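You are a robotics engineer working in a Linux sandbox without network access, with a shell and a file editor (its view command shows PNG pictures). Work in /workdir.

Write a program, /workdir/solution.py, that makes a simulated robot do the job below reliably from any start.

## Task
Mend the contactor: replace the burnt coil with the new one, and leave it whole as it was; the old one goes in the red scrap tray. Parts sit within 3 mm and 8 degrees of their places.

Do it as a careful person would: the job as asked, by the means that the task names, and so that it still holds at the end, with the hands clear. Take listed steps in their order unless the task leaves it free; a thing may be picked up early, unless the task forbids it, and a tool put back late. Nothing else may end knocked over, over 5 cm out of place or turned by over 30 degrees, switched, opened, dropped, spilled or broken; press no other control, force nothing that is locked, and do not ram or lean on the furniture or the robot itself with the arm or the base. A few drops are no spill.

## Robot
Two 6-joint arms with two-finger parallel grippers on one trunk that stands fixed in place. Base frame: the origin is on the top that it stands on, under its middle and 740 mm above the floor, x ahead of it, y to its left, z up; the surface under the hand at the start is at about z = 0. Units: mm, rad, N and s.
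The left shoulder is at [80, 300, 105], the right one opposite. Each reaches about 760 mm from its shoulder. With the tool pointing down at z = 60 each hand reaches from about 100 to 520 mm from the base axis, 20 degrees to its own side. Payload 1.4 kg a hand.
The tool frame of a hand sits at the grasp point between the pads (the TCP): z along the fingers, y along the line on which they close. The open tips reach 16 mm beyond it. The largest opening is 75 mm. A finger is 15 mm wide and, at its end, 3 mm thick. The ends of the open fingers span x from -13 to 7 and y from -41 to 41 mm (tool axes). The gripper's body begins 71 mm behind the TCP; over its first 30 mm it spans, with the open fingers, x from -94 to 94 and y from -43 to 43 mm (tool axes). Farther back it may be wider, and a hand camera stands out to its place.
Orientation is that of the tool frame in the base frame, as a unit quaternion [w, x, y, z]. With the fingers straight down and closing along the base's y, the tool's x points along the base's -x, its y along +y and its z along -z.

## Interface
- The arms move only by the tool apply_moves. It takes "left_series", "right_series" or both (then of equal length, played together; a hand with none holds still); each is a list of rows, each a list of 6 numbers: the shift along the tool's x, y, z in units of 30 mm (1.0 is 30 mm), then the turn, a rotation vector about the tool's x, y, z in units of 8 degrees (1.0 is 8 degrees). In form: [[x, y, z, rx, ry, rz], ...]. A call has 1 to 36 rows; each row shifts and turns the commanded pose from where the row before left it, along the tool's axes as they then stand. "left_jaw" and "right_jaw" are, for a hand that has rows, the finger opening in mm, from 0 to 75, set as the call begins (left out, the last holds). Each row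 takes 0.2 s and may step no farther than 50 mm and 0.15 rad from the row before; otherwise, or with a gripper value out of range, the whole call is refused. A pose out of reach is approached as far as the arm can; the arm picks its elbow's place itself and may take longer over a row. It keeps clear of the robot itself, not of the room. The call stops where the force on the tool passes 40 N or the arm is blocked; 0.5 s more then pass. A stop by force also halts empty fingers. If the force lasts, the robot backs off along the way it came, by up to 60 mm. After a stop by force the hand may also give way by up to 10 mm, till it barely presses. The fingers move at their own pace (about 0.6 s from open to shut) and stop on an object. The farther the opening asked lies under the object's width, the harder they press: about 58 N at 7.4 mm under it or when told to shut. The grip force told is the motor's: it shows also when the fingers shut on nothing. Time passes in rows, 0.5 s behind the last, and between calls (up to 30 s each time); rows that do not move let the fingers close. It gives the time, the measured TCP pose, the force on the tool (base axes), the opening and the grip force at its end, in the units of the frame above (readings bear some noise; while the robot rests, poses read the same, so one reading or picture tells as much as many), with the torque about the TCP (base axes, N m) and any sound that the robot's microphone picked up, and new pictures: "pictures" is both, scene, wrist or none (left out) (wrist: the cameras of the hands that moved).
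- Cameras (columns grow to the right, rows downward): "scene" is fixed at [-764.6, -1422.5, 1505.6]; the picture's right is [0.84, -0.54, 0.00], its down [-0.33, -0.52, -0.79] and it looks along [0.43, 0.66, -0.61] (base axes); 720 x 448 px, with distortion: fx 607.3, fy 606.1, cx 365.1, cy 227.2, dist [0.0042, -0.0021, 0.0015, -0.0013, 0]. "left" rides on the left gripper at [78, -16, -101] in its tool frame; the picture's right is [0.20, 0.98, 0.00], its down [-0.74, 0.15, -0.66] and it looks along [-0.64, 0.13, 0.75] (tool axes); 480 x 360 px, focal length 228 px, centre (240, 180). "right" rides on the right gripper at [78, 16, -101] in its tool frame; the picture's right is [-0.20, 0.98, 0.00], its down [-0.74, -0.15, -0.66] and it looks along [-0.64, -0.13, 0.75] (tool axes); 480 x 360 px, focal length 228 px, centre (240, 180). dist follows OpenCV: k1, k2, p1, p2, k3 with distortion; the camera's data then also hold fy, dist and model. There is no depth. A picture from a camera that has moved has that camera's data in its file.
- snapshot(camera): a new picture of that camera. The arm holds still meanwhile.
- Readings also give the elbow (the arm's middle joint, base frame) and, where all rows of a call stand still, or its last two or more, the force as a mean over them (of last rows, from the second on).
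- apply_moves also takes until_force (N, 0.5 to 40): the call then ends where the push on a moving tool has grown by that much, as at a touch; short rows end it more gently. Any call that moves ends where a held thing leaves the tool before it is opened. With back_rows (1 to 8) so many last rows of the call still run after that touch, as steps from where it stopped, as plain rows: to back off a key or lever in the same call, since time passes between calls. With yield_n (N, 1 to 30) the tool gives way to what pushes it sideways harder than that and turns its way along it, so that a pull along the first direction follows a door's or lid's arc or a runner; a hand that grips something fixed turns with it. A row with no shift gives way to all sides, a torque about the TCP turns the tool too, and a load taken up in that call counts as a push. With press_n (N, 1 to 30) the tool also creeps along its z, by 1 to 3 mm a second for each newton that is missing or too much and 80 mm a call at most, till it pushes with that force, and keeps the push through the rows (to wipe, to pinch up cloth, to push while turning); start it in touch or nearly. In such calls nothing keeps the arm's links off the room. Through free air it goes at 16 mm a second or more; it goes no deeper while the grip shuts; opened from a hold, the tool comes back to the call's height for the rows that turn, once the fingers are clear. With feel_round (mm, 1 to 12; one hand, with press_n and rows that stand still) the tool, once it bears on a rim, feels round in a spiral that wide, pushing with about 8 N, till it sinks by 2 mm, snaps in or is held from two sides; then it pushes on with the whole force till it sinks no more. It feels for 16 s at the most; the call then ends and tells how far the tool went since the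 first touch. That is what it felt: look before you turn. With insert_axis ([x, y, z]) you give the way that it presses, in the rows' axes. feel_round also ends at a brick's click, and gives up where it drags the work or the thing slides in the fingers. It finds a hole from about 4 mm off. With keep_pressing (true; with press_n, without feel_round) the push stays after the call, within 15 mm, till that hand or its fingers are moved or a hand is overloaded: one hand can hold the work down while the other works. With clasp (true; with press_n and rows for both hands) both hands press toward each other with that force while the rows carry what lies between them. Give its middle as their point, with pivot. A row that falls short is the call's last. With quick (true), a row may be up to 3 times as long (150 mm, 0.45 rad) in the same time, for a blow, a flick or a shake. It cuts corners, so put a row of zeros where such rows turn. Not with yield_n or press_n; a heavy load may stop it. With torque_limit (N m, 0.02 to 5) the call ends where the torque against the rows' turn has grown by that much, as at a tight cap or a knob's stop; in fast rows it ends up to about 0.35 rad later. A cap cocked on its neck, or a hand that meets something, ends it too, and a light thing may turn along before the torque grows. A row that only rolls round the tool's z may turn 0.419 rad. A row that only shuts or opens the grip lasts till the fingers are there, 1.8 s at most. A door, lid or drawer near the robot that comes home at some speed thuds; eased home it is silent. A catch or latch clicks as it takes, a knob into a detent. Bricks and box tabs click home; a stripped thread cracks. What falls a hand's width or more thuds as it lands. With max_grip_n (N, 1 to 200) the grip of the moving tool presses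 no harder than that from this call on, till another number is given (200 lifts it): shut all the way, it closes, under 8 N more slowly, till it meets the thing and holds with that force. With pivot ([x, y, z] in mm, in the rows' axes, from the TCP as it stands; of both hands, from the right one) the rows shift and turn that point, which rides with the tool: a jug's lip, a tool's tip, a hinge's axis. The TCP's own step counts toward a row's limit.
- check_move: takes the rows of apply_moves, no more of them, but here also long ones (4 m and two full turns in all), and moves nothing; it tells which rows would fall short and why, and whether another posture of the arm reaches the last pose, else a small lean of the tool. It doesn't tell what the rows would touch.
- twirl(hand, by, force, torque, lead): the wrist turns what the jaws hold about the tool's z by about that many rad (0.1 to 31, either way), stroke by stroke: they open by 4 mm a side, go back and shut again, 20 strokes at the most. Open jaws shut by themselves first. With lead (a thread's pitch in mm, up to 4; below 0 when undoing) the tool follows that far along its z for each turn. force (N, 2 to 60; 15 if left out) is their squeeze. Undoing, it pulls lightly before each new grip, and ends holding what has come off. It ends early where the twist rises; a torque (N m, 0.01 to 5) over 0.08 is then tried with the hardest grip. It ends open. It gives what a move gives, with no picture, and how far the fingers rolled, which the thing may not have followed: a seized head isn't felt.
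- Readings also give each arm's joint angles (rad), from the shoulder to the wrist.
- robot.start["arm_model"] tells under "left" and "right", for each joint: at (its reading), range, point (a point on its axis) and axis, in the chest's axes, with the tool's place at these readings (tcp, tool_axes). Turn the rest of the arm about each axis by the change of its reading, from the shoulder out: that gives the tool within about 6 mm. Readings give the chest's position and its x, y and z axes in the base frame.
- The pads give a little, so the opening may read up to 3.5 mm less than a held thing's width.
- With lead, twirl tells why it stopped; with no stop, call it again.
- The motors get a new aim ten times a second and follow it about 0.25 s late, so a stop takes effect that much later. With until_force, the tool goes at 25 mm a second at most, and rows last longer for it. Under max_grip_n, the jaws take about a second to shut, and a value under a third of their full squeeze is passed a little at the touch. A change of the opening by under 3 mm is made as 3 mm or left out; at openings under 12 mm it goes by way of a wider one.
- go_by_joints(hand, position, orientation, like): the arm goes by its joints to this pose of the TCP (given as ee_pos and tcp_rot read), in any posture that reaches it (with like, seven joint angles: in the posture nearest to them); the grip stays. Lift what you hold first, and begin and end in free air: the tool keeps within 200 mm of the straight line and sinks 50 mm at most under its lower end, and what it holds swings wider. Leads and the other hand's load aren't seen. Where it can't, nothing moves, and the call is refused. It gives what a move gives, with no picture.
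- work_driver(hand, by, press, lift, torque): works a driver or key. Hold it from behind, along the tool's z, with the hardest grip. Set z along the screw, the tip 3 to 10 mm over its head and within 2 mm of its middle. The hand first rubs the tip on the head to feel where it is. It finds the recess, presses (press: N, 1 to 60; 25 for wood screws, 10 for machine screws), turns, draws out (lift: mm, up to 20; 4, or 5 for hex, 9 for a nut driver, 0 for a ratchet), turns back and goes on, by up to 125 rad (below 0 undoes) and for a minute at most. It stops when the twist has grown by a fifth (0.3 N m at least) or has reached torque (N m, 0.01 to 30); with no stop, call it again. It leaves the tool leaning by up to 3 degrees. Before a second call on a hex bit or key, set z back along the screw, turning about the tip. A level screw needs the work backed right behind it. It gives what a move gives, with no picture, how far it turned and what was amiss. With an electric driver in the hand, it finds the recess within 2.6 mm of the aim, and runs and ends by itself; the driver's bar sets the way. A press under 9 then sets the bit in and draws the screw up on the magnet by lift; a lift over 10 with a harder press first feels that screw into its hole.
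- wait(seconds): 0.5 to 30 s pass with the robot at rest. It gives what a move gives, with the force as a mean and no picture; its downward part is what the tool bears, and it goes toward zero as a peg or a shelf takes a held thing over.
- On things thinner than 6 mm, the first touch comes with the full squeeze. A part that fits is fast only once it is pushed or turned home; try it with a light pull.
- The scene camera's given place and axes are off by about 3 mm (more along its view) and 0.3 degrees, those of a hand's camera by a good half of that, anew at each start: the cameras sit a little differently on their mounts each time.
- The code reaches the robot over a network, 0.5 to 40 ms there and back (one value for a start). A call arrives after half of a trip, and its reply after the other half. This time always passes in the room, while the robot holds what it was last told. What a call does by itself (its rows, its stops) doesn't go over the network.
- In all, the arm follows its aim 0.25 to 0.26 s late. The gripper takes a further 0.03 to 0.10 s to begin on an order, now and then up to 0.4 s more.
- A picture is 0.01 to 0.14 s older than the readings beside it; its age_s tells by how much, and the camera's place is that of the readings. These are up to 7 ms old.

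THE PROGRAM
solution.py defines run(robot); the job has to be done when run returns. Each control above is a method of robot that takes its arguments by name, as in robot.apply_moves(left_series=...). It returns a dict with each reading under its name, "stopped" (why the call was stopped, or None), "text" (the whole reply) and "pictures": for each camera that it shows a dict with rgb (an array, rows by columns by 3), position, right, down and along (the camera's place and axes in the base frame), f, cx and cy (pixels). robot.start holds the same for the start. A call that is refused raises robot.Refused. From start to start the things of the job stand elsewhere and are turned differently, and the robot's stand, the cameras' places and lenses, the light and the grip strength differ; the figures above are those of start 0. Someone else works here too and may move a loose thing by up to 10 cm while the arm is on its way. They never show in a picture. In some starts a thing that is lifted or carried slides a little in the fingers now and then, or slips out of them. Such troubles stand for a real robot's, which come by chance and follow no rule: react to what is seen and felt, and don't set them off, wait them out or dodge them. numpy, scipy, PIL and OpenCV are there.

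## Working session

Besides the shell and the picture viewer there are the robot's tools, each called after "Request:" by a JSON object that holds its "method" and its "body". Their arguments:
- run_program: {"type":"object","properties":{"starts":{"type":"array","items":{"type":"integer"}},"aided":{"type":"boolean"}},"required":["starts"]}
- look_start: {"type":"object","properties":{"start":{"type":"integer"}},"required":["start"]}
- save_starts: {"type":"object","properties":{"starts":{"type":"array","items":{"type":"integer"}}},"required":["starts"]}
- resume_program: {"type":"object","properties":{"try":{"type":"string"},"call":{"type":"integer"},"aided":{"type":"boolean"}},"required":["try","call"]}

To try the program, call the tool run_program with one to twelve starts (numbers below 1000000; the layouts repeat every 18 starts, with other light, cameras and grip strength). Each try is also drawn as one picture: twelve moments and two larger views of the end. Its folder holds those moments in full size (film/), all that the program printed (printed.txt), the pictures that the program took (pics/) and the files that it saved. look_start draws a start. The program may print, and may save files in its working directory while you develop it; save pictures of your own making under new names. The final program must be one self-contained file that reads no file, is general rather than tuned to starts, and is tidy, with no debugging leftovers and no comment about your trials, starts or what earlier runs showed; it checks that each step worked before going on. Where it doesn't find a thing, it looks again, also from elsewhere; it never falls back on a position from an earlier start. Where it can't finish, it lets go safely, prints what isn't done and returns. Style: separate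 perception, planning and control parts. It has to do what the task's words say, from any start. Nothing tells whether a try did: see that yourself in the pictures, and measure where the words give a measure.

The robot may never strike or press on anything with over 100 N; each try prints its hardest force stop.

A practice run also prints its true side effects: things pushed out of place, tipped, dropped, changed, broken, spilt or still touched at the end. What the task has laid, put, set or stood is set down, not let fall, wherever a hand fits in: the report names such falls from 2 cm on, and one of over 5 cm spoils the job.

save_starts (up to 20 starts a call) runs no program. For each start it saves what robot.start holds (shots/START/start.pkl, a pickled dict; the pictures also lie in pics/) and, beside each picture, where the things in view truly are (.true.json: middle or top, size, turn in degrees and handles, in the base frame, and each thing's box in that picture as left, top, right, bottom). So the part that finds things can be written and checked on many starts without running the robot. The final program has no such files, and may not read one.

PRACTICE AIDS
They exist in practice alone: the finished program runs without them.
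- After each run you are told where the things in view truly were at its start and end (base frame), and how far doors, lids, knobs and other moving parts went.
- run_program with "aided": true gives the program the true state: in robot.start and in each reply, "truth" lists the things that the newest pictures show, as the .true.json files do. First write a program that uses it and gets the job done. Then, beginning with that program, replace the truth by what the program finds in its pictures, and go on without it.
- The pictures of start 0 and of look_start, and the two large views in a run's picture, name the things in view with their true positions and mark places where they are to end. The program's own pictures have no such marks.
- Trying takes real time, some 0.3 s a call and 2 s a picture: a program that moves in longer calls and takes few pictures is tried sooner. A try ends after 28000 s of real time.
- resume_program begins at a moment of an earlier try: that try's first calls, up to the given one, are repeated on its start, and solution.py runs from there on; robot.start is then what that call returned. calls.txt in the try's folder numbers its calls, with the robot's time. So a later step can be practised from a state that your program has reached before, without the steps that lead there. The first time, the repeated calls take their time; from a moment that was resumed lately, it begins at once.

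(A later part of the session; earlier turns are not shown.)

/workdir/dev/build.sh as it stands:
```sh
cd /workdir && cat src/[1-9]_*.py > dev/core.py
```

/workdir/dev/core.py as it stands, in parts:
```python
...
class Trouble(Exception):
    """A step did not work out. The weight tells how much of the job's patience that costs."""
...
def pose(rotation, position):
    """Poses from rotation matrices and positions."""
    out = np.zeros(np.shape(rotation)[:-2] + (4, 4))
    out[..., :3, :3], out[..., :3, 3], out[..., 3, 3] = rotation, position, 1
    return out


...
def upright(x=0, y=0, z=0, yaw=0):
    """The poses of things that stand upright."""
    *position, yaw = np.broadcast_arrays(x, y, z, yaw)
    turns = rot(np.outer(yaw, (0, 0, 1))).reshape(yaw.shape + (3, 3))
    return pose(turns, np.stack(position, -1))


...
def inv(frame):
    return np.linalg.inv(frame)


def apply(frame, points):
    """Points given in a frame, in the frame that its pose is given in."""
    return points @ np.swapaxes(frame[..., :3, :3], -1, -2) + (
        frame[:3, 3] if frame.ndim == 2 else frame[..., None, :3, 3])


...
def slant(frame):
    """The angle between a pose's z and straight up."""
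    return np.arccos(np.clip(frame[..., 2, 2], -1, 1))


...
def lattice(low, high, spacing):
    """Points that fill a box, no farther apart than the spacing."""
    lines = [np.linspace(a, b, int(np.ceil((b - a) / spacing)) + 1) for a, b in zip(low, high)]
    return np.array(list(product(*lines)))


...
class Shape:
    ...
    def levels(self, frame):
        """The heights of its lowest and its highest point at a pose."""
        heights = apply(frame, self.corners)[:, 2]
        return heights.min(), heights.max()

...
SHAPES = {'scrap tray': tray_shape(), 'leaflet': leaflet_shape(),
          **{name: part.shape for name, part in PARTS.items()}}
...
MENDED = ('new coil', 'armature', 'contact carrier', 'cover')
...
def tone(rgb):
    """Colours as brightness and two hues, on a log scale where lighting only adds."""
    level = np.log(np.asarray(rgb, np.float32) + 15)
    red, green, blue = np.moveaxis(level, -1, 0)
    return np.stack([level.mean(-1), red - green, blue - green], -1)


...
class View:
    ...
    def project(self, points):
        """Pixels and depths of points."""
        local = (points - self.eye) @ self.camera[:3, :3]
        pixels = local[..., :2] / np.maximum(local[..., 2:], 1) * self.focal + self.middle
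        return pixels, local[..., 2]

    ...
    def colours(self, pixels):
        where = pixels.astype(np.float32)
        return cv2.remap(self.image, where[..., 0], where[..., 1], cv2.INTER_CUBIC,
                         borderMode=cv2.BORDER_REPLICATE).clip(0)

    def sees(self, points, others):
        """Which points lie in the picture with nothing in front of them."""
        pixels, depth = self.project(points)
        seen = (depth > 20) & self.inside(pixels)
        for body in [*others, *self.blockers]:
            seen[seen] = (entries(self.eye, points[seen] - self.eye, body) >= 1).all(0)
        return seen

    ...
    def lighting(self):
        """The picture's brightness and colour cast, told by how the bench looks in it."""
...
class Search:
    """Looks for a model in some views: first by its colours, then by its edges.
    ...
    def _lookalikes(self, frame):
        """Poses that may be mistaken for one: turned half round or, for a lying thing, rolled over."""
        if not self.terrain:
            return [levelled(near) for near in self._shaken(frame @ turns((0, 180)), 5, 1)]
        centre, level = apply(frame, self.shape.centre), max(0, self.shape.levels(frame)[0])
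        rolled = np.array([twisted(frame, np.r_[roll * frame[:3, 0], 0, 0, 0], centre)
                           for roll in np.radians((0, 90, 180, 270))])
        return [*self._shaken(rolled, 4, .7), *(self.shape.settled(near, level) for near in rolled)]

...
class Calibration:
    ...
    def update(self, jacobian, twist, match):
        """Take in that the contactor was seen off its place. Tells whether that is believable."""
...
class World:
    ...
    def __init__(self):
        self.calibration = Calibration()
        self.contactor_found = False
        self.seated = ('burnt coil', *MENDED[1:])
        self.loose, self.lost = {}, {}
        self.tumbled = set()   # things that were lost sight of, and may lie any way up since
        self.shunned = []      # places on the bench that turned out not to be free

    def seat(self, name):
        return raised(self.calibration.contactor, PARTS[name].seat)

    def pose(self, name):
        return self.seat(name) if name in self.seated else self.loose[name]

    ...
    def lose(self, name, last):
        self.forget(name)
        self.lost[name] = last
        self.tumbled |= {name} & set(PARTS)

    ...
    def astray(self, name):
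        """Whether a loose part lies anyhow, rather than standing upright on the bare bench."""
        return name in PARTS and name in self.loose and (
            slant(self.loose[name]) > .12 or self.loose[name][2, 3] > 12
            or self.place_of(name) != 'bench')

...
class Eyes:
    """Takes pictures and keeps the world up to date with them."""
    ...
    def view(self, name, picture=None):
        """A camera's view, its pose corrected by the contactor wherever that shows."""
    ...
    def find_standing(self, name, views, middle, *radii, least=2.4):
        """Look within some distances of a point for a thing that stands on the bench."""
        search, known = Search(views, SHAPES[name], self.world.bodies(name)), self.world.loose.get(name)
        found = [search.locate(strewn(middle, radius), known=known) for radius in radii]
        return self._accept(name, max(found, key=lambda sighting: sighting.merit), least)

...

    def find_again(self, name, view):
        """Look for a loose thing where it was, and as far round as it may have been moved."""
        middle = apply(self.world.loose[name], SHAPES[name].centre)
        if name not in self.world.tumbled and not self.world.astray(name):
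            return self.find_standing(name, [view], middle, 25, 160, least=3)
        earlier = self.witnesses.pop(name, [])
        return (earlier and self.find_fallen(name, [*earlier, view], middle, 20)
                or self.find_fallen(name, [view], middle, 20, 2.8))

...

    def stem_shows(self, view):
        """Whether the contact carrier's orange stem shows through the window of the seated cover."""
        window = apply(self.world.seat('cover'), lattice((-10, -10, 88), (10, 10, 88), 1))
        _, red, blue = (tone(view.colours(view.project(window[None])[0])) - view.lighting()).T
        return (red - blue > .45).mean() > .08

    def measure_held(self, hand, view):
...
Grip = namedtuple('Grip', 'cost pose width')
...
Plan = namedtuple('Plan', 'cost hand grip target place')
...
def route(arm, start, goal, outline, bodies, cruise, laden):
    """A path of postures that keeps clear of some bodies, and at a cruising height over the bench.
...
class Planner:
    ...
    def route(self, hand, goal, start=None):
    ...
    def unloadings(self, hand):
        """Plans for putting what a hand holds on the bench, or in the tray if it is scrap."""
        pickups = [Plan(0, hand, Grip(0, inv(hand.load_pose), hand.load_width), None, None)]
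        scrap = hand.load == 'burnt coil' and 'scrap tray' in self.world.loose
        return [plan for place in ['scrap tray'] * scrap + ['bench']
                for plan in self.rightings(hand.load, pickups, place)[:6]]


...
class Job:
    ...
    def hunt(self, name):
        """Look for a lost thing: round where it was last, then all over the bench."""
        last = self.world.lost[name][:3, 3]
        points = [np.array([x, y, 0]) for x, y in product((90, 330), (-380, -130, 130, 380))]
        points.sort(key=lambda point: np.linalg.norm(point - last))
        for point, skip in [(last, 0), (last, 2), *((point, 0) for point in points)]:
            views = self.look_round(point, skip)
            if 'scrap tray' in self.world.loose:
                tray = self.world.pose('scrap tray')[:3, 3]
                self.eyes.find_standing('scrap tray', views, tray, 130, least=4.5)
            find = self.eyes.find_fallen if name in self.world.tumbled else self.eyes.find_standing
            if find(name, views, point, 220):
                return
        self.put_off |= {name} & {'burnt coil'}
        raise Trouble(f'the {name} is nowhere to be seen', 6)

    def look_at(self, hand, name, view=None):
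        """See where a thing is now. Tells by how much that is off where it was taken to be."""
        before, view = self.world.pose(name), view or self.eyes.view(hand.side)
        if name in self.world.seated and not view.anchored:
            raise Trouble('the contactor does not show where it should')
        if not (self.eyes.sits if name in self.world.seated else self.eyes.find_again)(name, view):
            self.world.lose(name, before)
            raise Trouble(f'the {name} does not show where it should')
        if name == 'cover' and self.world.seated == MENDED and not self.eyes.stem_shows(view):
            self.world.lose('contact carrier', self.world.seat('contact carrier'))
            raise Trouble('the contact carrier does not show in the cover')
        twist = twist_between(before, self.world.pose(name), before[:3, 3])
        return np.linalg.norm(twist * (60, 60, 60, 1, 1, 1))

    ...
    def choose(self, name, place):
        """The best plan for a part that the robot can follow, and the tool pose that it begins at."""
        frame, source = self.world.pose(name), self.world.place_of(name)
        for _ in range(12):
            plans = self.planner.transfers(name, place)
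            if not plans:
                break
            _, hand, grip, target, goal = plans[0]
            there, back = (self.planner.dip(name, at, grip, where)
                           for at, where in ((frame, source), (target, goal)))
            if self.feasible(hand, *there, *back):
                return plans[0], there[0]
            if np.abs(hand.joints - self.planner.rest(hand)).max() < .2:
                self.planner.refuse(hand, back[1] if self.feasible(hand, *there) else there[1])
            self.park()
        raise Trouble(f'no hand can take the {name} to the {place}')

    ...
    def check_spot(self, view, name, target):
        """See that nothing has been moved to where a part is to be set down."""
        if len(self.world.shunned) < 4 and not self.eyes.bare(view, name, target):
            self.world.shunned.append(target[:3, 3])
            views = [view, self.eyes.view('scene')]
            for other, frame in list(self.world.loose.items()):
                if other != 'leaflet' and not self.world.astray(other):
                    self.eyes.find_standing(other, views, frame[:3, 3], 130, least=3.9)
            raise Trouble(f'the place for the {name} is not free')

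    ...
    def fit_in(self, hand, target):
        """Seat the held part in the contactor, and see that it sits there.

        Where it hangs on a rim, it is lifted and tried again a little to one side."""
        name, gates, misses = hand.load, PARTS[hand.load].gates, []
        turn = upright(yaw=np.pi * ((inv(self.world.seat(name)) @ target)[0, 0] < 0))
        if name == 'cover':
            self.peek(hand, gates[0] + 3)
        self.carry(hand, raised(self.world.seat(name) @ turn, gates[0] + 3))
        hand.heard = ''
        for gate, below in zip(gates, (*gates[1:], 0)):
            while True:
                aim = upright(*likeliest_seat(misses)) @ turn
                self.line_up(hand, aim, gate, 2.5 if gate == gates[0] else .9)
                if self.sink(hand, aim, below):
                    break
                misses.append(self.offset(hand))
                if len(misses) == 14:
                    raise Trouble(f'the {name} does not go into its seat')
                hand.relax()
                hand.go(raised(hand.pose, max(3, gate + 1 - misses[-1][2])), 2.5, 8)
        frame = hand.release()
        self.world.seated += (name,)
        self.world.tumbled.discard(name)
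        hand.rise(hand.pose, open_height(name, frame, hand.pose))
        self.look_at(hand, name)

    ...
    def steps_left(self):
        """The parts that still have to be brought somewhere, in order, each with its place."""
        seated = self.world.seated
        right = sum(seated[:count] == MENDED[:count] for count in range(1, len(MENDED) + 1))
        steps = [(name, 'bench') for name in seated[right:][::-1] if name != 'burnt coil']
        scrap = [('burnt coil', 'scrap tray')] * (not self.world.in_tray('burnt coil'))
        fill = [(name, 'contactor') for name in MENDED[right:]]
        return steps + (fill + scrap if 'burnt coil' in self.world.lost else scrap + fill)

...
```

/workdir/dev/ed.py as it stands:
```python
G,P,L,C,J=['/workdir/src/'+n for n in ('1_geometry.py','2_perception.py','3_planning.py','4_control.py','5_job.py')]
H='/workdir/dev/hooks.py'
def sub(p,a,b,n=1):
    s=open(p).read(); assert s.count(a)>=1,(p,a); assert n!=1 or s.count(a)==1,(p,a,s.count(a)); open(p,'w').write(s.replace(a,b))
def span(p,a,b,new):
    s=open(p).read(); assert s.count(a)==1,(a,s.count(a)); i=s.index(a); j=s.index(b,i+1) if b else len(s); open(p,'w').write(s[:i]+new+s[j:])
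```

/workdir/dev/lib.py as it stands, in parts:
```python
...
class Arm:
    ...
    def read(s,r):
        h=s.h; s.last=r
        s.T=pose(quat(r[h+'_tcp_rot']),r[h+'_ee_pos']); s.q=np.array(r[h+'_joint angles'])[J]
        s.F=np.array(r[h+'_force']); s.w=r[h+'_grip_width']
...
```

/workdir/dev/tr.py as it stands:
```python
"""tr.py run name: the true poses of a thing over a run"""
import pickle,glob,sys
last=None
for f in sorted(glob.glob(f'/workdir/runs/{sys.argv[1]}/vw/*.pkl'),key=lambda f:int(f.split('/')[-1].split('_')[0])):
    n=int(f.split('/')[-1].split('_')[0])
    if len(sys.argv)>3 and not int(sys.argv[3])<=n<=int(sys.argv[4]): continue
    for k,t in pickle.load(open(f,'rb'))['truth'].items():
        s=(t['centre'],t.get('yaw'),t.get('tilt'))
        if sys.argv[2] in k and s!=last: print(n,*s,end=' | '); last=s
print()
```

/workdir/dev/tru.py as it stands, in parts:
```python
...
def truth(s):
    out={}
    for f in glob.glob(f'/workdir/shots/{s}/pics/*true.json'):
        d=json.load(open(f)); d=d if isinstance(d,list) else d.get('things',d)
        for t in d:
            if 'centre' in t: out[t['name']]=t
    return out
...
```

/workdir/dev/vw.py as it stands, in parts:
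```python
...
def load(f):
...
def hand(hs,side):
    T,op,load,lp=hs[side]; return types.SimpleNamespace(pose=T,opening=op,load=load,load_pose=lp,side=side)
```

```bash
cd /workdir/dev; export OMP_NUM_THREADS=1 OPENBLAS_NUM_THREADS=1; python - <<'EOF'
s=open('t.py').read(); i=s.index("span(L,'def route('"); s="from ed import *\n"+s[i:].replace("span(L,'def route(',","span(L,'def route(arm',"); open('t.py','w').write(s)
EOF
python t.py; cat > t.py <<'EOF'
from ed import *
# the part under one that does not go in is taken out and looked at
sub(J,'''                if len(misses) == 14:
''','''                if len(misses) == 14:
                    self.world.tumbled.update(self.world.seated[-1:])
''')
sub(J,'''        Where it hangs on a rim, it is lifted and tried again a little to one side."""''',
'''        Where it hangs on a rim, it is lifted and tried again a little to one side. If that does
        not help, the part under it is suspected."""''')
sub(J,'''        seated = self.world.seated
        right = sum(seated[:count] == MENDED[:count] for count in range(1, len(MENDED) + 1))
''','''        seated = self.world.seated
        sound = [part == due and part not in self.world.tumbled for part, due in zip(seated, MENDED)]
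        right = [*sound, False].index(False)
''')
sub(P,"# things that were lost sight of, and may lie any way up since","# parts that may be any way up, as they were lost sight of")
sub(L,'''        """Plans for putting what a hand holds on the bench, or in the tray if it is scrap."""
        pickups = [Plan(0, hand, Grip(0, inv(hand.load_pose), hand.load_width), None, None)]
''','''        """Plans for putting what a hand holds on the bench, or in the tray if it is scrap.

        At worst the fingertips touch down a little before it does."""
        grips = [Grip(3 * back, inv(hand.load_pose) @ upright(z=-back), hand.load_width) for back in (0, 6, 12)]
        pickups = [Plan(grip.cost, hand, grip, None, None) for grip in grips]
''')
sub(P,'''        """Whether the contact carrier's orange stem shows through the window of the seated cover."""
        window = apply(self.world.seat('cover'), lattice((-10, -10, 88), (10, 10, 88), 1))
        _, red, blue = (tone(view.colours(view.project(window[None])[0])) - view.lighting()).T
        return (red - blue > .45).mean() > .08
''','''        """Whether a view into the seated cover's window misses the contact carrier's orange stem."""
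        window = apply(self.world.seat('cover'), lattice((-10, -10, 88), (10, 10, 88), 1))
        _, red, blue = (tone(view.colours(view.project(window[None])[0])) - view.lighting()).T
        sight = view.eye - window.mean(0)
        return (sight[2] > .42 * np.linalg.norm(sight) and view.sees(window, ()).all()
                and (red - blue > .45).mean() < .05)
''')
sub(P,'def stem_shows(','def stem_is_missing(')
sub(J,'and not self.eyes.stem_shows(view)','and self.eyes.stem_is_missing(view)')
sub(J,'''        raise Trouble(f'no hand can take the {name} to the {place}')''','''        if name in self.world.loose:
            self.world.lose(name, frame)
        raise Trouble(f'no hand can take the {name} to the {place}', 3)''')
EOF
python t.py; sh build.sh; python dry.py 4 7 12 > /tmp/a.txt & python routeck.py 024_start12:278 025_start15:318 025_start0:195 026_start36:87 023_start14:159 | grep -v "^    " > /tmp/b.txt; wait; cat /tmp/a.txt /tmp/b.txt; ./ar 026_start34 2 30 3 220 | grep -v "> go\|nudge\|snapshot"
```

```text
4 coL c12 +5 l355 (373,195) | carrR c4 +0 l201 (313,-255) | rmatR c10 +13 l203 (193,-255) | nt cR c2 +20 l302 | ew cR c3 +20 l217 | rmatR c6 +14 l198 | carrR c1 +20 l210 | coL c7 +29 l402 11s
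7 coR c8 +20 l232 (228,126) | carrR c6 +24 l209 (258,-204) | rmatL c6 +36 l411 (318,246) | nt cR c5 +20 l315 | ew cL c25 +34 l154 (108,126) | ew cR c5 +40 l248 | rmatL c2 +43 l397 | carrR c2 +20 l212 | coR c5 +20 l234 13s
12 coR c11 +13 l345 (231,201) | carrR c8 +20 l203 (231,-219) | rmatR c9 +35 l395 (381,-369) | nt cR c4 +11 l309 | ew cR c2 +20 l202 | rmatR c1 +9 l683 | carrR c4 +20 l202 | coR c6 +20 l335 9s
[ 21. 287.] [ 43. 683.] 25
024_start12:278 cover [-13.  14.  99.  58.  93.  17.] [ 37. -16. 104.  83.  96.  36.] [ 380. -371.   77.] [ 206. -176.  180.] lost []
  z [ 77.  86.  95. 105. 115. 124. 134. 136. 138. 142. 145. 150. 155. 158. 162. 166. 170. 175. 180.]
  clear [21. 24. 28. 30. 33. 34. 36. 39. 42. 45. 45. 46. 49. 44. 33. 41. 55. 44. 19.]
025_start15:318 cover [59. 12. 94. 72. 90. -1.] [-27.  25.  77.  76.  92.  33.] [211. -50. 113.] [ 388. -443.  111.] lost []
  z [113. 132. 150. 169. 188. 206. 224. 225. 224. 222. 219. 215. 210. 203. 193. 179. 160. 138. 111.]
  clear [19. 35. 47. 40. 34. 28. 21. 22. 20. 17. 36. 43. 59. 54. 46. 34. 18. 15. 29.]
025_start0:195 armature [  39.   -7.  136.   48.  113. -104.] [-10.  41.  72.  71.  68.  79.] [312. 226.  52.] [489. 271.  55.] lost []
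  z [ 52.  59.  67.  76.  84.  93. 102. 101. 101. 103. 109. 122. 140. 130. 119. 106.  91.  74.  55.]
  clear [-5. 12. 27. 33. 41. 39. 24. 37. 33. 21. 25. 40. 30. 25. 25. 20. 22. 30. 36.]
026_start36:87 armature [ 45.  14.  91.  63. 100.  44.] [  1.  33.  76.  63.  78. -58.] [309.  50. 107.] [486. 291.  57.] lost []
  z [107. 114. 120. 127. 133. 140. 146. 141. 137. 132. 128. 124. 120. 109.  99.  88.  78.  67.  57.]
  clear [16. 21. 26. 34. 46. 40. 35. 27. 22. 22. 31. 36. 48. 47. 47. 41. 38. 34. 30.]
023_start14:159 new coil [ 88. -15. 133.  47.  75. -43.] [24. 23. 94. 44. 88. -6.] [ 54. -72.  55.] [ 428. -132.   49.] lost []
  z [ 55.  63.  71.  79.  88.  96. 104. 112. 117. 119. 119. 116. 110. 100.  90.  80.  70.  60.  49.]
  clear [14. 19. 24. 32. 45. 48. 42. 34. 29. 32. 31. 30. 56. 53. 46. 43. 37. 41. 32.]
[125] move right 12r d=[ -16.09 -198.84 -11.41] -> [ 221.3 -405.3 187.6] F[-0.1 1.1 -0.7] w35.0 g0.1 
[127] move left 25r d=[-463.75 -299.25 222.17] -> [254.7 -87.2 150.8] F[-1.5 3.3 -3.5] w38.4 g0.1 
[129] locate scrap tray standing r129 merit 6.2 score 2.40 q 0.85 n 86 [ 205.01 -377.97 -0.41] yaw -2.3 tilt 0.1 up [-0. -0. 1.] ERR [-3.9 -2.7 -0.4] yaw -0.2 2.5s
[129] locate burnt coil fallen r231 merit 3.8 score 1.99 q 0.34 n 266 [ 260.8 -244.4 13.65] yaw -27.8 tilt 3.8 up [0.06 0.02 1. ] ERR [-1.8 19.1 13.7] yaw 1.3 11.2s
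[129] > choose burnt coil scrap tray
[129] transfers ['burnt coil', 'scrap tray'] 8 plans 5.6s
[129] plan cost 21.7 right w46 grip-tilt 24 scrap tray target [ 205.01 -377.97 2.59] yaw -92.3 tilt 0.1
[129] plan cost 23.7 right w46 grip-tilt 36 scrap tray target [ 226.99 -378.86 2.57] yaw -62.3 tilt 0.1
[130] move left 25r d=[ 481.89 242.39 -224.23] -> [202.9 401. 185.8] F[1.6 0.3 0.6] w38.4 g0.0 
[132] move right 4r d=[0. 0. 0.] {'right_jaw': 64.0} -> [ 220.6 -407.5 187.8] F[ 0.3 1.4 -0.8] w64.2 g0.1 
[133] move right 12r d=[ 42.3 173.98 89.78] -> [ 259.2 -229.2 92.9] F[ 1. -1.1 0.7] w64.2 g0.1 
[134] locate burnt coil fallen r33 merit 3.3 score 1.66 q 0.29 n 404 [ 263.13 -246.73 10.38] yaw -28.3 tilt 4.2 up [0.07 0.02 1. ] ERR [ 0.7 16.9 10.4] yaw 0.9 5.7s
[134] locate burnt coil fallen r33 merit 3.3 score 1.40 q 0.38 n 160 [ 237.26 -258.63 40.85] yaw 153.8 tilt 38.7 up [-0.57 0.27 -0.78] ERR [-14.5 5.2 14.1] yaw 3.0 3.9s
[134] > choose burnt coil scrap tray
[134] transfers ['burnt coil', 'scrap tray'] 7 plans 2.3s
[134] plan cost 19.8 right w38 grip-tilt 180 scrap tray target [ 205.03 -377.94 32.74] yaw -2.3 tilt 0.1
[134] plan cost 21.3 right w38 grip-tilt 168 scrap tray target [ 205.03 -377.94 32.74] yaw -2.3 tilt 0.1
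[135] check right hand would fall short: row 7, 8, 9, 10, 11, 12, 13, 14, 15, 16, 17, 18, 19, 20, 21, 22 (row 7: the arm would meet the robot's body; short by 4.0 mm and 0.0 rad; another posture of the arm reaches the la
[135] NOT feasible
[136] move right 12r d=[ -47.56 -167.4 -84.93] -> [ 219.4 -404.7 188. ] F[0.2 1.1 1.1] w64.2 g0.0 
[136] transfers ['burnt coil', 'scrap tray'] 7 plans 2.2s
[136] plan cost 19.8 right w38 grip-tilt 180 scrap tray target [ 205.03 -377.94 32.74] yaw -2.3 tilt 0.1
[136] plan cost 21.3 right w38 grip-tilt 168 scrap tray target [ 205.03 -377.94 32.74] yaw -2.3 tilt 0.1
[137] check right hand would fall short: row 6, 7, 8, 9, 10, 11, 12, 13, 14, 15, 16, 17, 18, 19, 20, 21, 22 (row 6: the arm would meet the robot's body; short by 11.0 mm and 0.035 rad; another posture of the arm reaches 
[137] NOT feasible
[138] check right hand would fall short: row 6, 7, 8, 9, 10, 11 (row 6: the arm would meet the robot's body; short by 11.0 mm and 0.035 rad; no clear posture reaches the last pose from here; it does with the tool turned 
[138] NOT feasible
[138] transfers ['burnt coil', 'scrap tray'] 7 plans 1.6s
[138] plan cost 21.3 right w38 grip-tilt 168 scrap tray target [ 205.03 -377.94 32.74] yaw -2.3 tilt 0.1
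[138] plan cost 22.1 right w46 grip-tilt 138 scrap tray target [ 205.61 -363.5 29.34] yaw 87.8 tilt 73.6
[139] check right hand would fall short: row 6, 7, 8, 9, 10, 11, 12, 13, 14, 15, 16, 17, 18, 19, 20, 21, 22 (row 6: the arm would meet the robot's body; short by 9.0 mm and 0.07 rad; another posture of the arm reaches th
[139] NOT feasible
[140] check right hand would fall short: row 6, 7, 8, 9, 10, 11 (row 6: the arm would meet the robot's body; short by 9.0 mm and 0.07 rad; no clear posture reaches the last pose from here; it does with the tool turned by
[140] NOT feasible
[140] transfers ['burnt coil', 'scrap tray'] 7 plans 2.0s
[140] plan cost 22.1 right w46 grip-tilt 138 scrap tray target [ 205.61 -363.5 29.34] yaw 87.8 tilt 73.6
[140] plan cost 23.0 right w38 grip-tilt 168 scrap tray target [ 205.03 -377.94 32.74] yaw -2.3 tilt 0.1
[142] move right 10r d=[ 0.38 113.79 122.85] -> [ 258.4 -272.7 98.2] F[ 0.3 -0.7 0.9] w64.2 g0.1 
[143] locate burnt coil fallen r33 merit 3.8 score 2.19 q 0.30 n 276 [ 236.89 -257.38 39.28] yaw 152.7 tilt 38.5 up [-0.56 0.26 -0.78] ERR [-14.9 6.1 12.5] yaw 1.9 4.0s
[143] locate burnt coil fallen r33 merit 4.0 score 1.83 q 0.49 n 83 [ 234.62 -253.39 41.53] yaw -118.9 tilt 77.6 up [-0.31 -0.93 0.21] ERR [-14.1 1.5 29.8] yaw 0.3 2.9s
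[143] > choose burnt coil scrap tray
[143] transfers ['burnt coil', 'scrap tray'] 19 plans 2.7s
[143] plan cost 15.9 right w30 grip-tilt 90 scrap tray target [ 220.09 -378.56 25.68] yaw 87.7 tilt 90.0
[143] plan cost 16.6 right w30 grip-tilt 90 scrap tray target [ 211.94 -378.23 25.68] yaw -92.3 tilt 90.0
[145] move right 4r d=[0. 0. 0.] {'right_jaw': 48.0} -> [ 258.1 -272.3 97.7] F[ 0.2 -0.8 0.6] w48.3 g0.1 
[146] move right 17r d=[ 11.99 30.78 -18.18] -> [ 236.7 -244. 118.9] F[ 0.7 -0.7 0.1] w48.3 g0.0 
[147] locate burnt coil fallen r33 merit 4.1 score 2.30 q 0.36 n 163 [ 234.09 -253.64 41.58] yaw -119.1 tilt 78.2 up [-0.28 -0.94 0.2 ] ERR [-14.4 1. 29.7] yaw 0.1 5.1s
[149] move right 5r d=[-4.92 -4.08 -0.36] -> [ 240.5 -243. 116.8] F[ 0.4 -0.9 -0.9] w48.3 g0.1 
[150] move right 8r d=[ 7.95 3.42 20.02] -> [ 242.6 -245.4 101.4] F[-0.9 -0.5 0.9] w48.3 g0.1 
[151] refine burnt coil q 0.26 n 99 rel [ 0.89 -0.9 1.27] [-1.27 0.02 1.03] ERR [-14. -0.5 30.2] yaw 0.3
[152] move right 7r d=[ 3.77 -0.05 14.49] -> [ 244.7 -247.3 87.1] F[-0.1 0.9 2.4] w48.3 g0.0 
[153] move right 7r d=[ 3.68 -0.58 14.43] -> [ 248.1 -249.1 72.6] F[-0.7 1.2 1.2] w48.3 g0.1 
[154] refine burnt coil q 0.20 n 114 rel [ 1.98 0.6 -0.11] [ 0.32 -0.9 0.12] ERR [-15.2 -0.3 28.7] yaw 1.0
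[155] move right 4r d=[-0. -0. -0.] {'right_jaw': 20.0} -> [ 248.1 -249.6 72.2] F[0.1 0.9 0.4] w20.1 g0.1 
[155] TROUBLE Trouble('the fingers did not close on the burnt coil')
[155] > recover
[156] move left 4r d=[-2.49 1.55 -0.6 ] -> [202.9 400.8 186. ] F[0.5 0.8 1.1] w38.4 g0.1 
[157] move right 4r d=[-1.7 -1.64 -3.1 ] -> [ 248.2 -249.6 72.2] F[0.6 0.6 0.4] w20.1 g0.1 
[158] move right 10r d=[-21.75 -0.93 -90.07] -> [ 231.6 -239.9 160.4] F[-0.5 -1. -1.5] w20.1 g0.0 
[158] > hunt burnt coil
[158] > look_round 0
```

```bash
cd /workdir/dev; export OMP_NUM_THREADS=1 OPENBLAS_NUM_THREADS=1; cat ov.py | head -30; ls ../runs/026_start34/ov | grep "^1[2-6]" | tr '\n' ' '; python ov.py 026_start34 129_loc_burnt 134_loc 143_loc 147_loc -c2; python tr.py 026_start34 'burnt coil' 115 260 | head -30
```

```text
import sys,glob,cv2,numpy as np
# usage: ov.py run pattern [pattern...] [-cN] [-kSCALE]
run=sys.argv[1]; cols=2; k=1; pats=[]
for a in sys.argv[2:]:
    if a.startswith('-c'): cols=int(a[2:])
    elif a.startswith('-k'): k=float(a[2:])
    else: pats.append(a)
d=f'/workdir/runs/{run}' if not run.startswith('/') else run
fs=[f for p in pats for f in sorted(glob.glob(f'{d}/ov/{p}*'))]
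ims=[]
for f in fs:
    im=cv2.imread(f); im=cv2.resize(im,(int(960*k),int(720*k)),interpolation=cv2.INTER_AREA)
    cv2.putText(im,f.split('/')[-1][:-4],(5,18),0,.55,(255,255,255),2); ims.append(im)
while len(ims)%cols: ims.append(ims[0]*0)
cv2.imwrite('/tmp/v.png',np.vstack([np.hstack(ims[i:i+cols]) for i in range(0,len(ims),cols)]))
print(len(fs))
120_view_right.jpg 121_loc_burnt_coil_231.jpg 121_loc_scrap_tray_129.jpg 121_view_scene.jpg 124_view_right.jpg 128_view_left.jpg 129_loc_burnt_coil_231.jpg 129_loc_scrap_tray_129.jpg 129_view_scene.jpg 134_loc_burnt_coil_33.jpg 134_view_right.jpg 143_loc_burnt_coil_33.jpg 143_view_right.jpg 147_loc_burnt_coil_33.jpg 147_view_right.jpg 151_refine_burnt_coil.jpg 151_view_right.jpg 154_refine_burnt_coil.jpg 154_view_right.jpg 161_view_right.jpg 164_view_right.jpg 165_loc_burnt_coil_231.jpg 165_loc_scrap_tray_129.jpg 165_view_scene.jpg 169_loc_burnt_coil_33.jpg 169_view_right.jpg 4
117 [270.0, -258.0, 15.0] 62.0 0 | 
```

View /tmp/v.png

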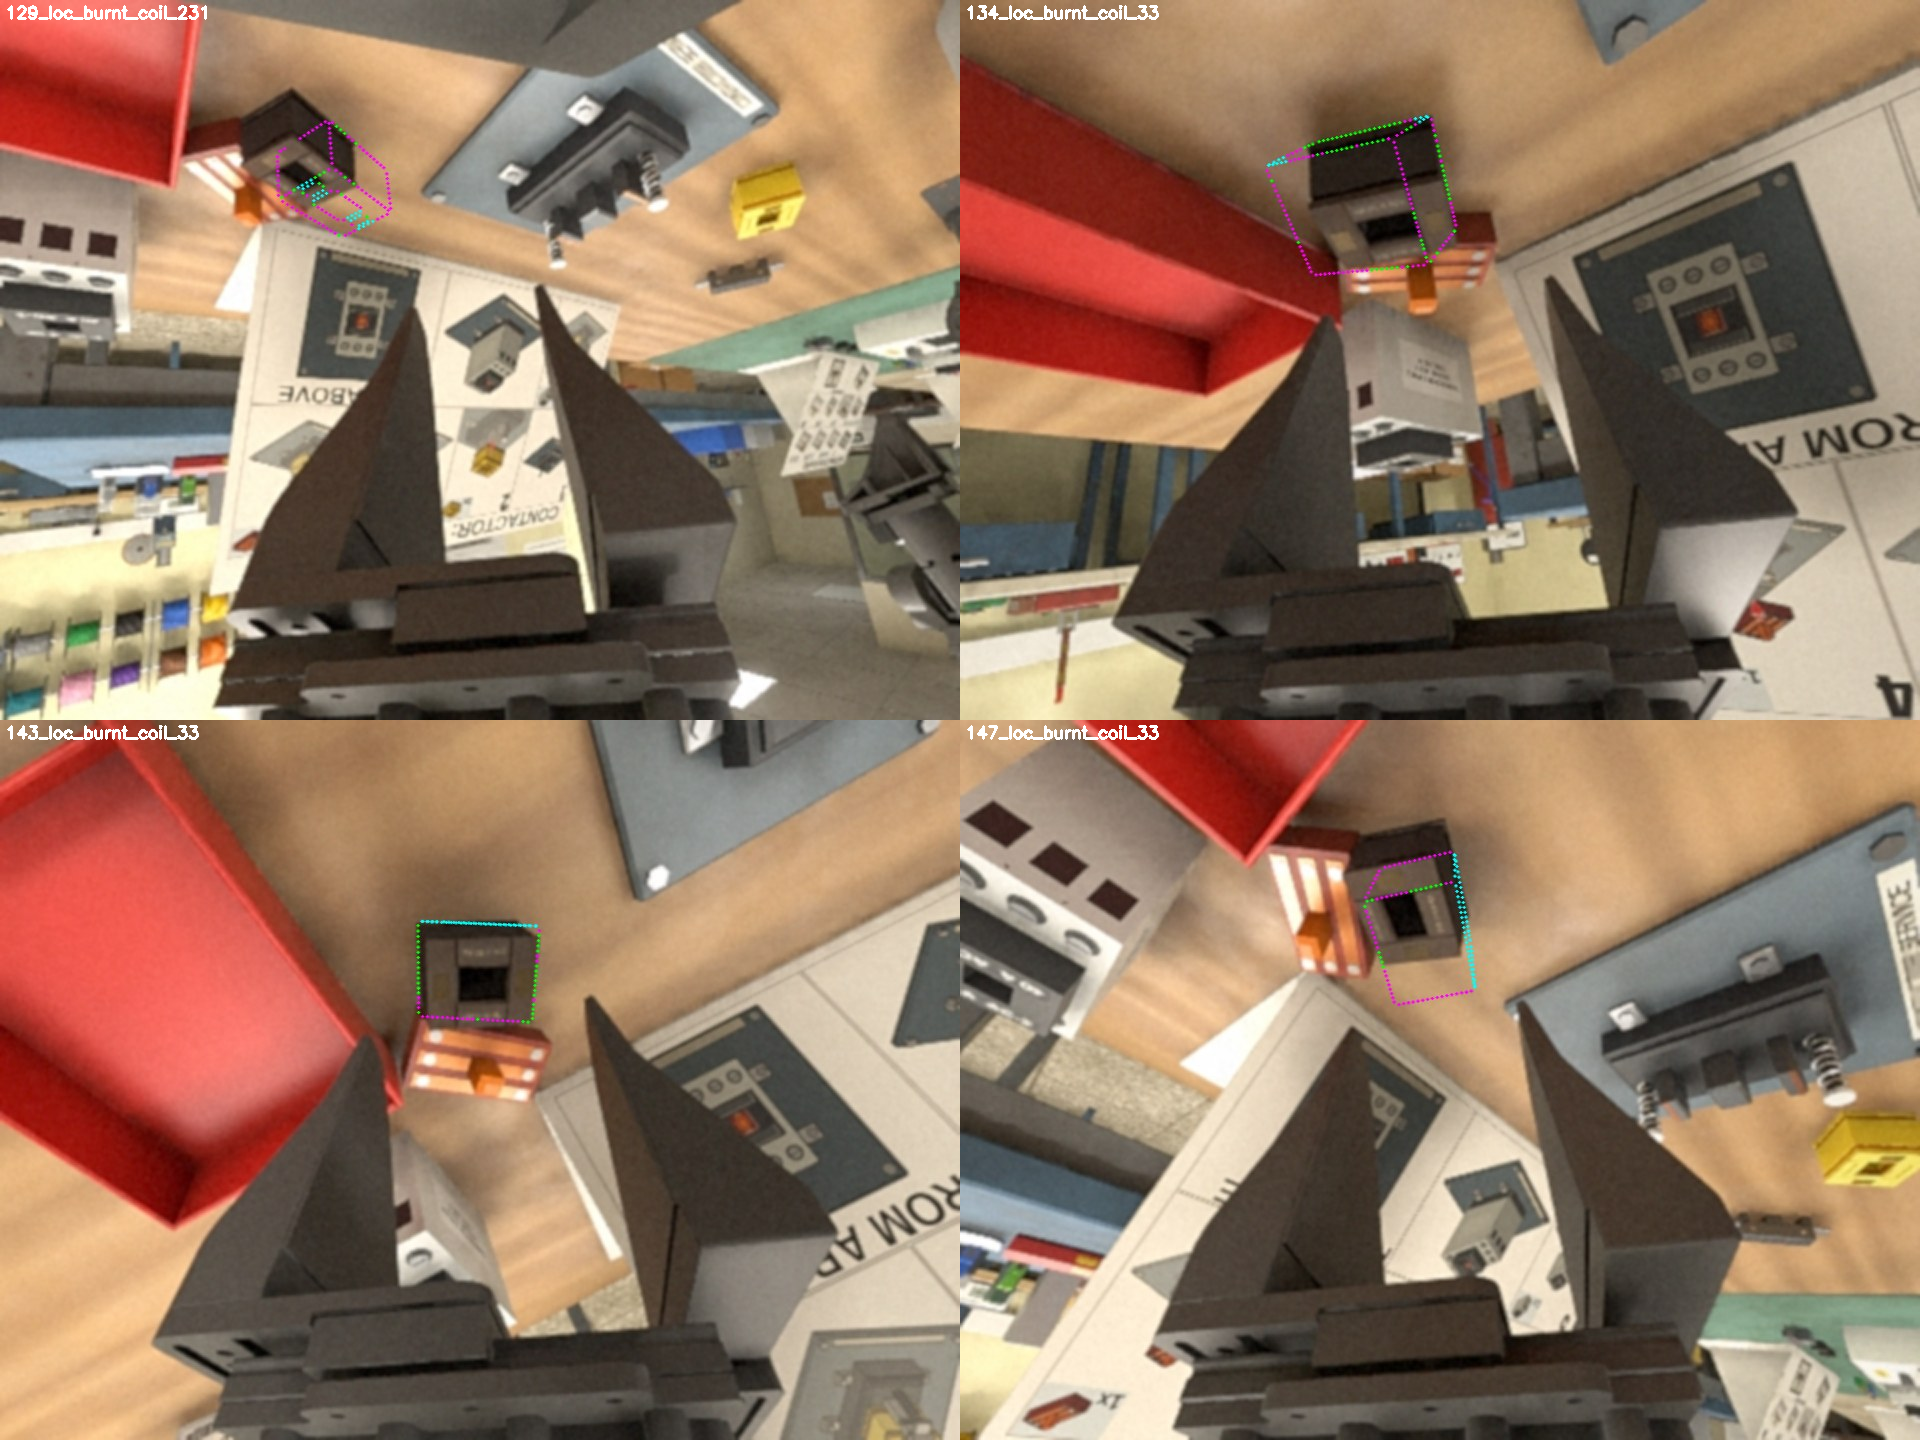

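```bash
cd /workdir/dev; export OMP_NUM_THREADS=1 OPENBLAS_NUM_THREADS=1; cat > t.py <<'EOF'
from ed import *
sub(P,'''    def find_again(self, name, view):''','''    def find_moved(self, views, point, radius):
        """Look again for the things that stood within some distance of a point."""
        for name, frame in list(self.world.loose.items()):
            near = np.linalg.norm((frame[:3, 3] - point)[:2]) < radius
            if near and name != 'leaflet' and not self.world.astray(name):
                self.find_standing(name, views, frame[:3, 3], 40, 130, least=3.7)

    def find_again(self, name, view):''')
sub(J,'''            if 'scrap tray' in self.world.loose:
                tray = self.world.pose('scrap tray')[:3, 3]
                self.eyes.find_standing('scrap tray', views, tray, 130, least=4.5)
''','''            self.eyes.find_moved(views, point, 230)
''')
sub(J,'''            views = [view, self.eyes.view('scene')]
            for other, frame in list(self.world.loose.items()):
                if other != 'leaflet' and not self.world.astray(other):
                    self.eyes.find_standing(other, views, frame[:3, 3], 130, least=3.9)
''','''            self.eyes.find_moved([view, self.eyes.view('scene')], target[:3, 3], 300)
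''')
sub(P,'''        centre, level = apply(frame, self.shape.centre), max(0, self.shape.levels(frame)[0])
''','''        centre, level = apply(frame, self.shape.centre), max(0, self.shape.levels(frame)[0])
''')
EOF
python t.py; sh build.sh; cat > huntck.py <<'EOF'
"""replay the first look of every hunt in some runs"""
import pickle,sys,glob,re,time,numpy as np
import core as c, vw
from core import *
np.set_printoptions(precision=1,suppress=True,linewidth=200)
_loc=Search.locate; last=[]
def loc(*a,**k):
    r=_loc(*a,**k); last[:]=[r]; return r
Search.locate=loc
for d in sorted(f for g in sys.argv[1:] for f in glob.glob('/workdir/runs/'+g)):
    L=open(d+'/log.txt').read().split('\n'); cnt=0
    for i,l in enumerate(L):
        m=re.match(r'\[ *(\d+) .*> hunt (.*)',l)
        if not m: continue
        n0,name=int(m[1]),m[2].strip(); cnt+=1
        if cnt>3: break
        fs=[f for f in sorted(glob.glob(d+'/vw/*.pkl'),key=lambda f:int(f.split('/')[-1].split('_')[0])) if int(f.split('/')[-1].split('_')[0])>n0]
        k=[j for j,f in enumerate(fs) if 'scene' in f][0]; fs=fs[:k+1]
        V=[vw.load(f) for f in fs]; w=V[-1][1]; views=[V[-1][0]]+[v[0] for v in V[:-1]][::-1]; truth={}
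        for v in V: truth.update(v[3])
        C=pickle.load(open(fs[-1],'rb'))['C']; e=Eyes(None,w,{}); point=w.lost[name][:3,3]; t0=time.time()
        def err(n):
            t=truth.get(vw.NAMES.get(n,n))
            if not t or n not in w.loose: return '?'
            return f"{np.linalg.norm(apply(inv(w.calibration.contactor)@w.loose[n],SHAPES[n].centre)-apply(inv(C),np.array(t['centre']))):.0f}"+(f" tilt {np.degrees(slant(w.loose[n])):.0f}/{t.get('tilt')}" if n==name else '')
        before={n:err(n) for n in w.loose if n!='leaflet'}
        e.find_moved(views,point,230)
        ok=(e.find_fallen if name in w.tumbled else e.find_standing)(name,views,point,220)
        print(d[14:],n0,name,ok,f'm{last[0].merit:.1f} q{last[0].match.quality:.2f}','err',err(name),'|',*[f'{n[-7:]} {b}>{err(n)}' for n,b in before.items() if b!=err(n)],f'{time.time()-t0:.0f}s',flush=True)
EOF
python huntck.py '026_start[12]*' '025*' > /tmp/a.txt 2>&1 & python huntck.py '026_start[345]*' '024*' > /tmp/b.txt 2>&1; wait; cat /tmp/a.txt /tmp/b.txt
```

```text
025_start0 86 armature True m5.4 q0.62 err 1 tilt 0/0 | cover 5>1 12s
025_start15 161 armature True m5.6 q0.57 err 6 tilt 90/90 | cover 8>7 ap tray 5>3 18s
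025_start17 34 cover True m5.0 q0.44 err 4 tilt 1/0 | ap tray 7>12 16s
025_start17 165 new coil True m5.5 q0.54 err 2 tilt 0/0 | 15s
025_start25 141 new coil True m4.9 q0.44 err 4 tilt 0/0 | cover 4>2 14s
025_start29 5 new coil True m4.9 q0.47 err 5 tilt 0/0 | 3s
025_start32 32 cover True m7.1 q0.81 err 1 tilt 1/0 | 18s
025_start32 122 armature True m5.7 q0.59 err 3 tilt 90/90 | ap tray 11>4 cover 4>2 18s
025_start32 144 armature True m5.6 q0.59 err 2 tilt 90/90 | ap tray 10>6 cover 5>1 16s
025_start5 120 burnt coil True m4.9 q0.49 err 9 tilt 90/0 | cover 7>4 ap tray 24>2 25s
025_start5 190 burnt coil True m5.3 q0.52 err 3 tilt 178/0 | cover 6>4 carrier 5>3 ap tray 21>3 28s
025_start5 259 burnt coil True m5.3 q0.52 err 6 tilt 0/0 | cover 6>3 ap tray 20>7 28s
025_start6 142 new coil True m4.9 q0.47 err 2 tilt 168/168 | carrier 2>1 26s
025_start6 174 new coil True m5.3 q0.52 err 1 tilt 11/170 | cover 3>1 carrier 2>1 29s
026_start19 97 cover True m6.3 q0.67 err 4 tilt 90/90 | ew coil 11>3 19s
026_start19 157 cover True m5.8 q0.58 err 3 tilt 90/90 | ew coil 12>3 16s
026_start19 210 armature True m6.0 q0.66 err 1 tilt 2/0 | ew coil 13>3 carrier 2>6 11s
026_start22 69 contact carrier True m5.2 q0.57 err 2 tilt 0/0 | 12s
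026_start22 185 armature True m5.5 q0.56 err 2 tilt 180/180 | cover 5>2 10s
026_start22 520 armature True m5.6 q0.56 err 1 tilt 177/177 | carrier 5>2 11s
026_start23 140 new coil True m5.2 q0.50 err 2 tilt 1/0 | rmature 11>2 18s
026_start23 230 contact carrier True m6.4 q0.68 err 3 tilt 1/0 | cover 5>4 ap tray 7>6 25s
026_start23 256 contact carrier True m6.3 q0.67 err 2 tilt 1/0 | cover 5>3 ap tray 5>6 23s
026_start26 35 cover True m4.6 q0.36 err 23 tilt 88/180 | ew coil 5>2 27s
026_start27 142 new coil True m4.8 q0.57 err 2 tilt 178/180 | cover 5>2 22s
024_start1 167 armature True m5.7 q0.60 err 2 tilt 0/0 | carrier 4>1 ap tray 18>4 19s
024_start11 5 new coil True m5.4 q0.61 err 4 tilt 0/0 | 4s
024_start12 108 new coil True m6.1 q0.65 err 1 tilt 0/0 | 17s
024_start14 32 cover True m6.4 q0.69 err 7 tilt 1/0 | ap tray 4>12 17s
024_start14 45 contact carrier True m5.3 q0.60 err 3 tilt 41/40 | ew coil 5>3 12s
024_start2 197 contact carrier True m5.2 q0.60 err 2 tilt 0/0 | cover 86>2 14s
024_start2 223 contact carrier True m6.2 q0.66 err 4 tilt 0/0 | cover 86>3 14s
024_start2 249 contact carrier True m5.4 q0.61 err 7 tilt 1/0 | cover 87>2 13s
026_start30 35 cover True m5.0 q0.46 err 318 tilt 90/142 | ap tray 6>5 16s
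026_start31 89 armature True m5.7 q0.58 err 1 tilt 180/180 | ew coil 10>0 carrier 1>2 16s
026_start31 148 armature True m5.9 q0.63 err 1 tilt 178/180 | ew coil 5>1 9s
026_start34 114 burnt coil True m4.5 q0.41 err 24 tilt 91/0 | ap tray 6>7 ew coil 7>3 24s
026_start34 158 burnt coil True m5.6 q0.57 err 2 tilt 180/0 | cover 6>2 carrier 35>1 ap tray 5>6 30s
026_start34 182 burnt coil True m4.6 q0.39 err 12 tilt 177/0 | cover 5>3 ap tray 23>3 29s
026_start36 63 contact carrier True m6.5 q0.72 err 3 tilt 1/0 | ap tray 6>11 ew coil 10>0 19s
026_start36 221 contact carrier True m6.3 q0.68 err 1 tilt 0/0 | 14s
026_start43 193 armature True m5.6 q0.58 err 1 tilt 180/180 | 11s
026_start43 285 armature True m6.1 q0.67 err ? | 9s
026_start50 206 armature True m6.1 q0.66 err 1 tilt 0/0 | cover 4>3 ap tray 5>3 14s
026_start50 317 contact carrier True m6.2 q0.66 err 0 tilt 0/0 | 9s
```

```bash
cd /workdir/dev; echo '{"seed":2,"count":2,"p":[0.2,0.2,0.2,0.2,0.2]}' > drops.json; cat > endck.py <<'EOF'
"""true end state of runs, from the last truth seen for each part"""
import pickle,sys,glob,numpy as np
import core as c
from core import *
Z={'new coil':46,'steel armature':67,'contact carrier':91,'contactor cover':70}
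for d in sorted((f for g in sys.argv[1:] for f in glob.glob('/workdir/runs/'+g)),key=lambda d:(d[:17],int(d.split('start')[1]))):
    T={}
    for f in sorted(glob.glob(d+'/vw/*.pkl'),key=lambda f:int(f.split('/')[-1].split('_')[0])):
        x=pickle.load(open(f,'rb')); T.update(x['truth']); C=x['C']
    bad=[]
    for n,z in Z.items():
        t=T.get(n)
        if not t: bad.append(n+' ?'); continue
        p=apply(inv(C),np.array(t['centre']))-(0,0,z)
        if np.linalg.norm(p)>3.2 or t.get('tilt',0)>7: bad.append(f"{n} {p.round()} tilt {t.get('tilt')}")
    P=open(d+'/printed.txt').read().split('\n')
    print(d[14:],'DONE' if any(l.startswith('Done') for l in P) else 'NOT DONE',bad,'burnt z',T.get('burnt coil',{}).get('centre',[0,0,0])[2],sum('Trouble' in l for l in P),'troubles',sum('slipped' in l for l in P),'slips')
EOF
python endck.py '026*'
```

```text
026_start19 DONE [] burnt z 18.0 3 troubles 3 slips
026_start21 DONE [] burnt z 18.0 0 troubles 0 slips
026_start22 NOT DONE [] burnt z 18.0 9 troubles 2 slips
026_start23 DONE [] burnt z 18.0 4 troubles 2 slips
026_start26 NOT DONE ['new coil [-57. 131. -31.] tilt 0', 'contactor cover [ -24. -212.  -26.] tilt 180'] burnt z 46.0 16 troubles 1 slips
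026_start27 DONE ['new coil [1. 0. 0.] tilt 180', 'steel armature [-1.  1.  7.] tilt 1', 'contact carrier [-142.   33.  -71.] tilt 0', 'contactor cover [ 29. 297. -26.] tilt 0'] burnt z 18.0 1 troubles 1 slips
026_start30 NOT DONE ['new coil [-27. 159. -31.] tilt 0', 'contactor cover [ 262. -135.  -18.] tilt 142'] burnt z 0 16 troubles 1 slips
026_start31 NOT DONE ['steel armature [-1.  0.  6.] tilt 180', 'contact carrier [-7.  6. 19.] tilt 1', 'contactor cover [-118. -153.  -26.] tilt 0'] burnt z 18.0 16 troubles 2 slips
026_start34 DONE [] burnt z 18.0 6 troubles 2 slips
026_start36 DONE [] burnt z 18.0 2 troubles 2 slips
026_start43 NOT DONE ['steel armature [1. 1. 6.] tilt 180', 'contact carrier [ 1.  1. 18.] tilt 1', 'contactor cover [ 28. 180. -26.] tilt 0'] burnt z 18.0 16 troubles 1 slips
026_start50 DONE [] burnt z 18.0 2 troubles 2 slips
```

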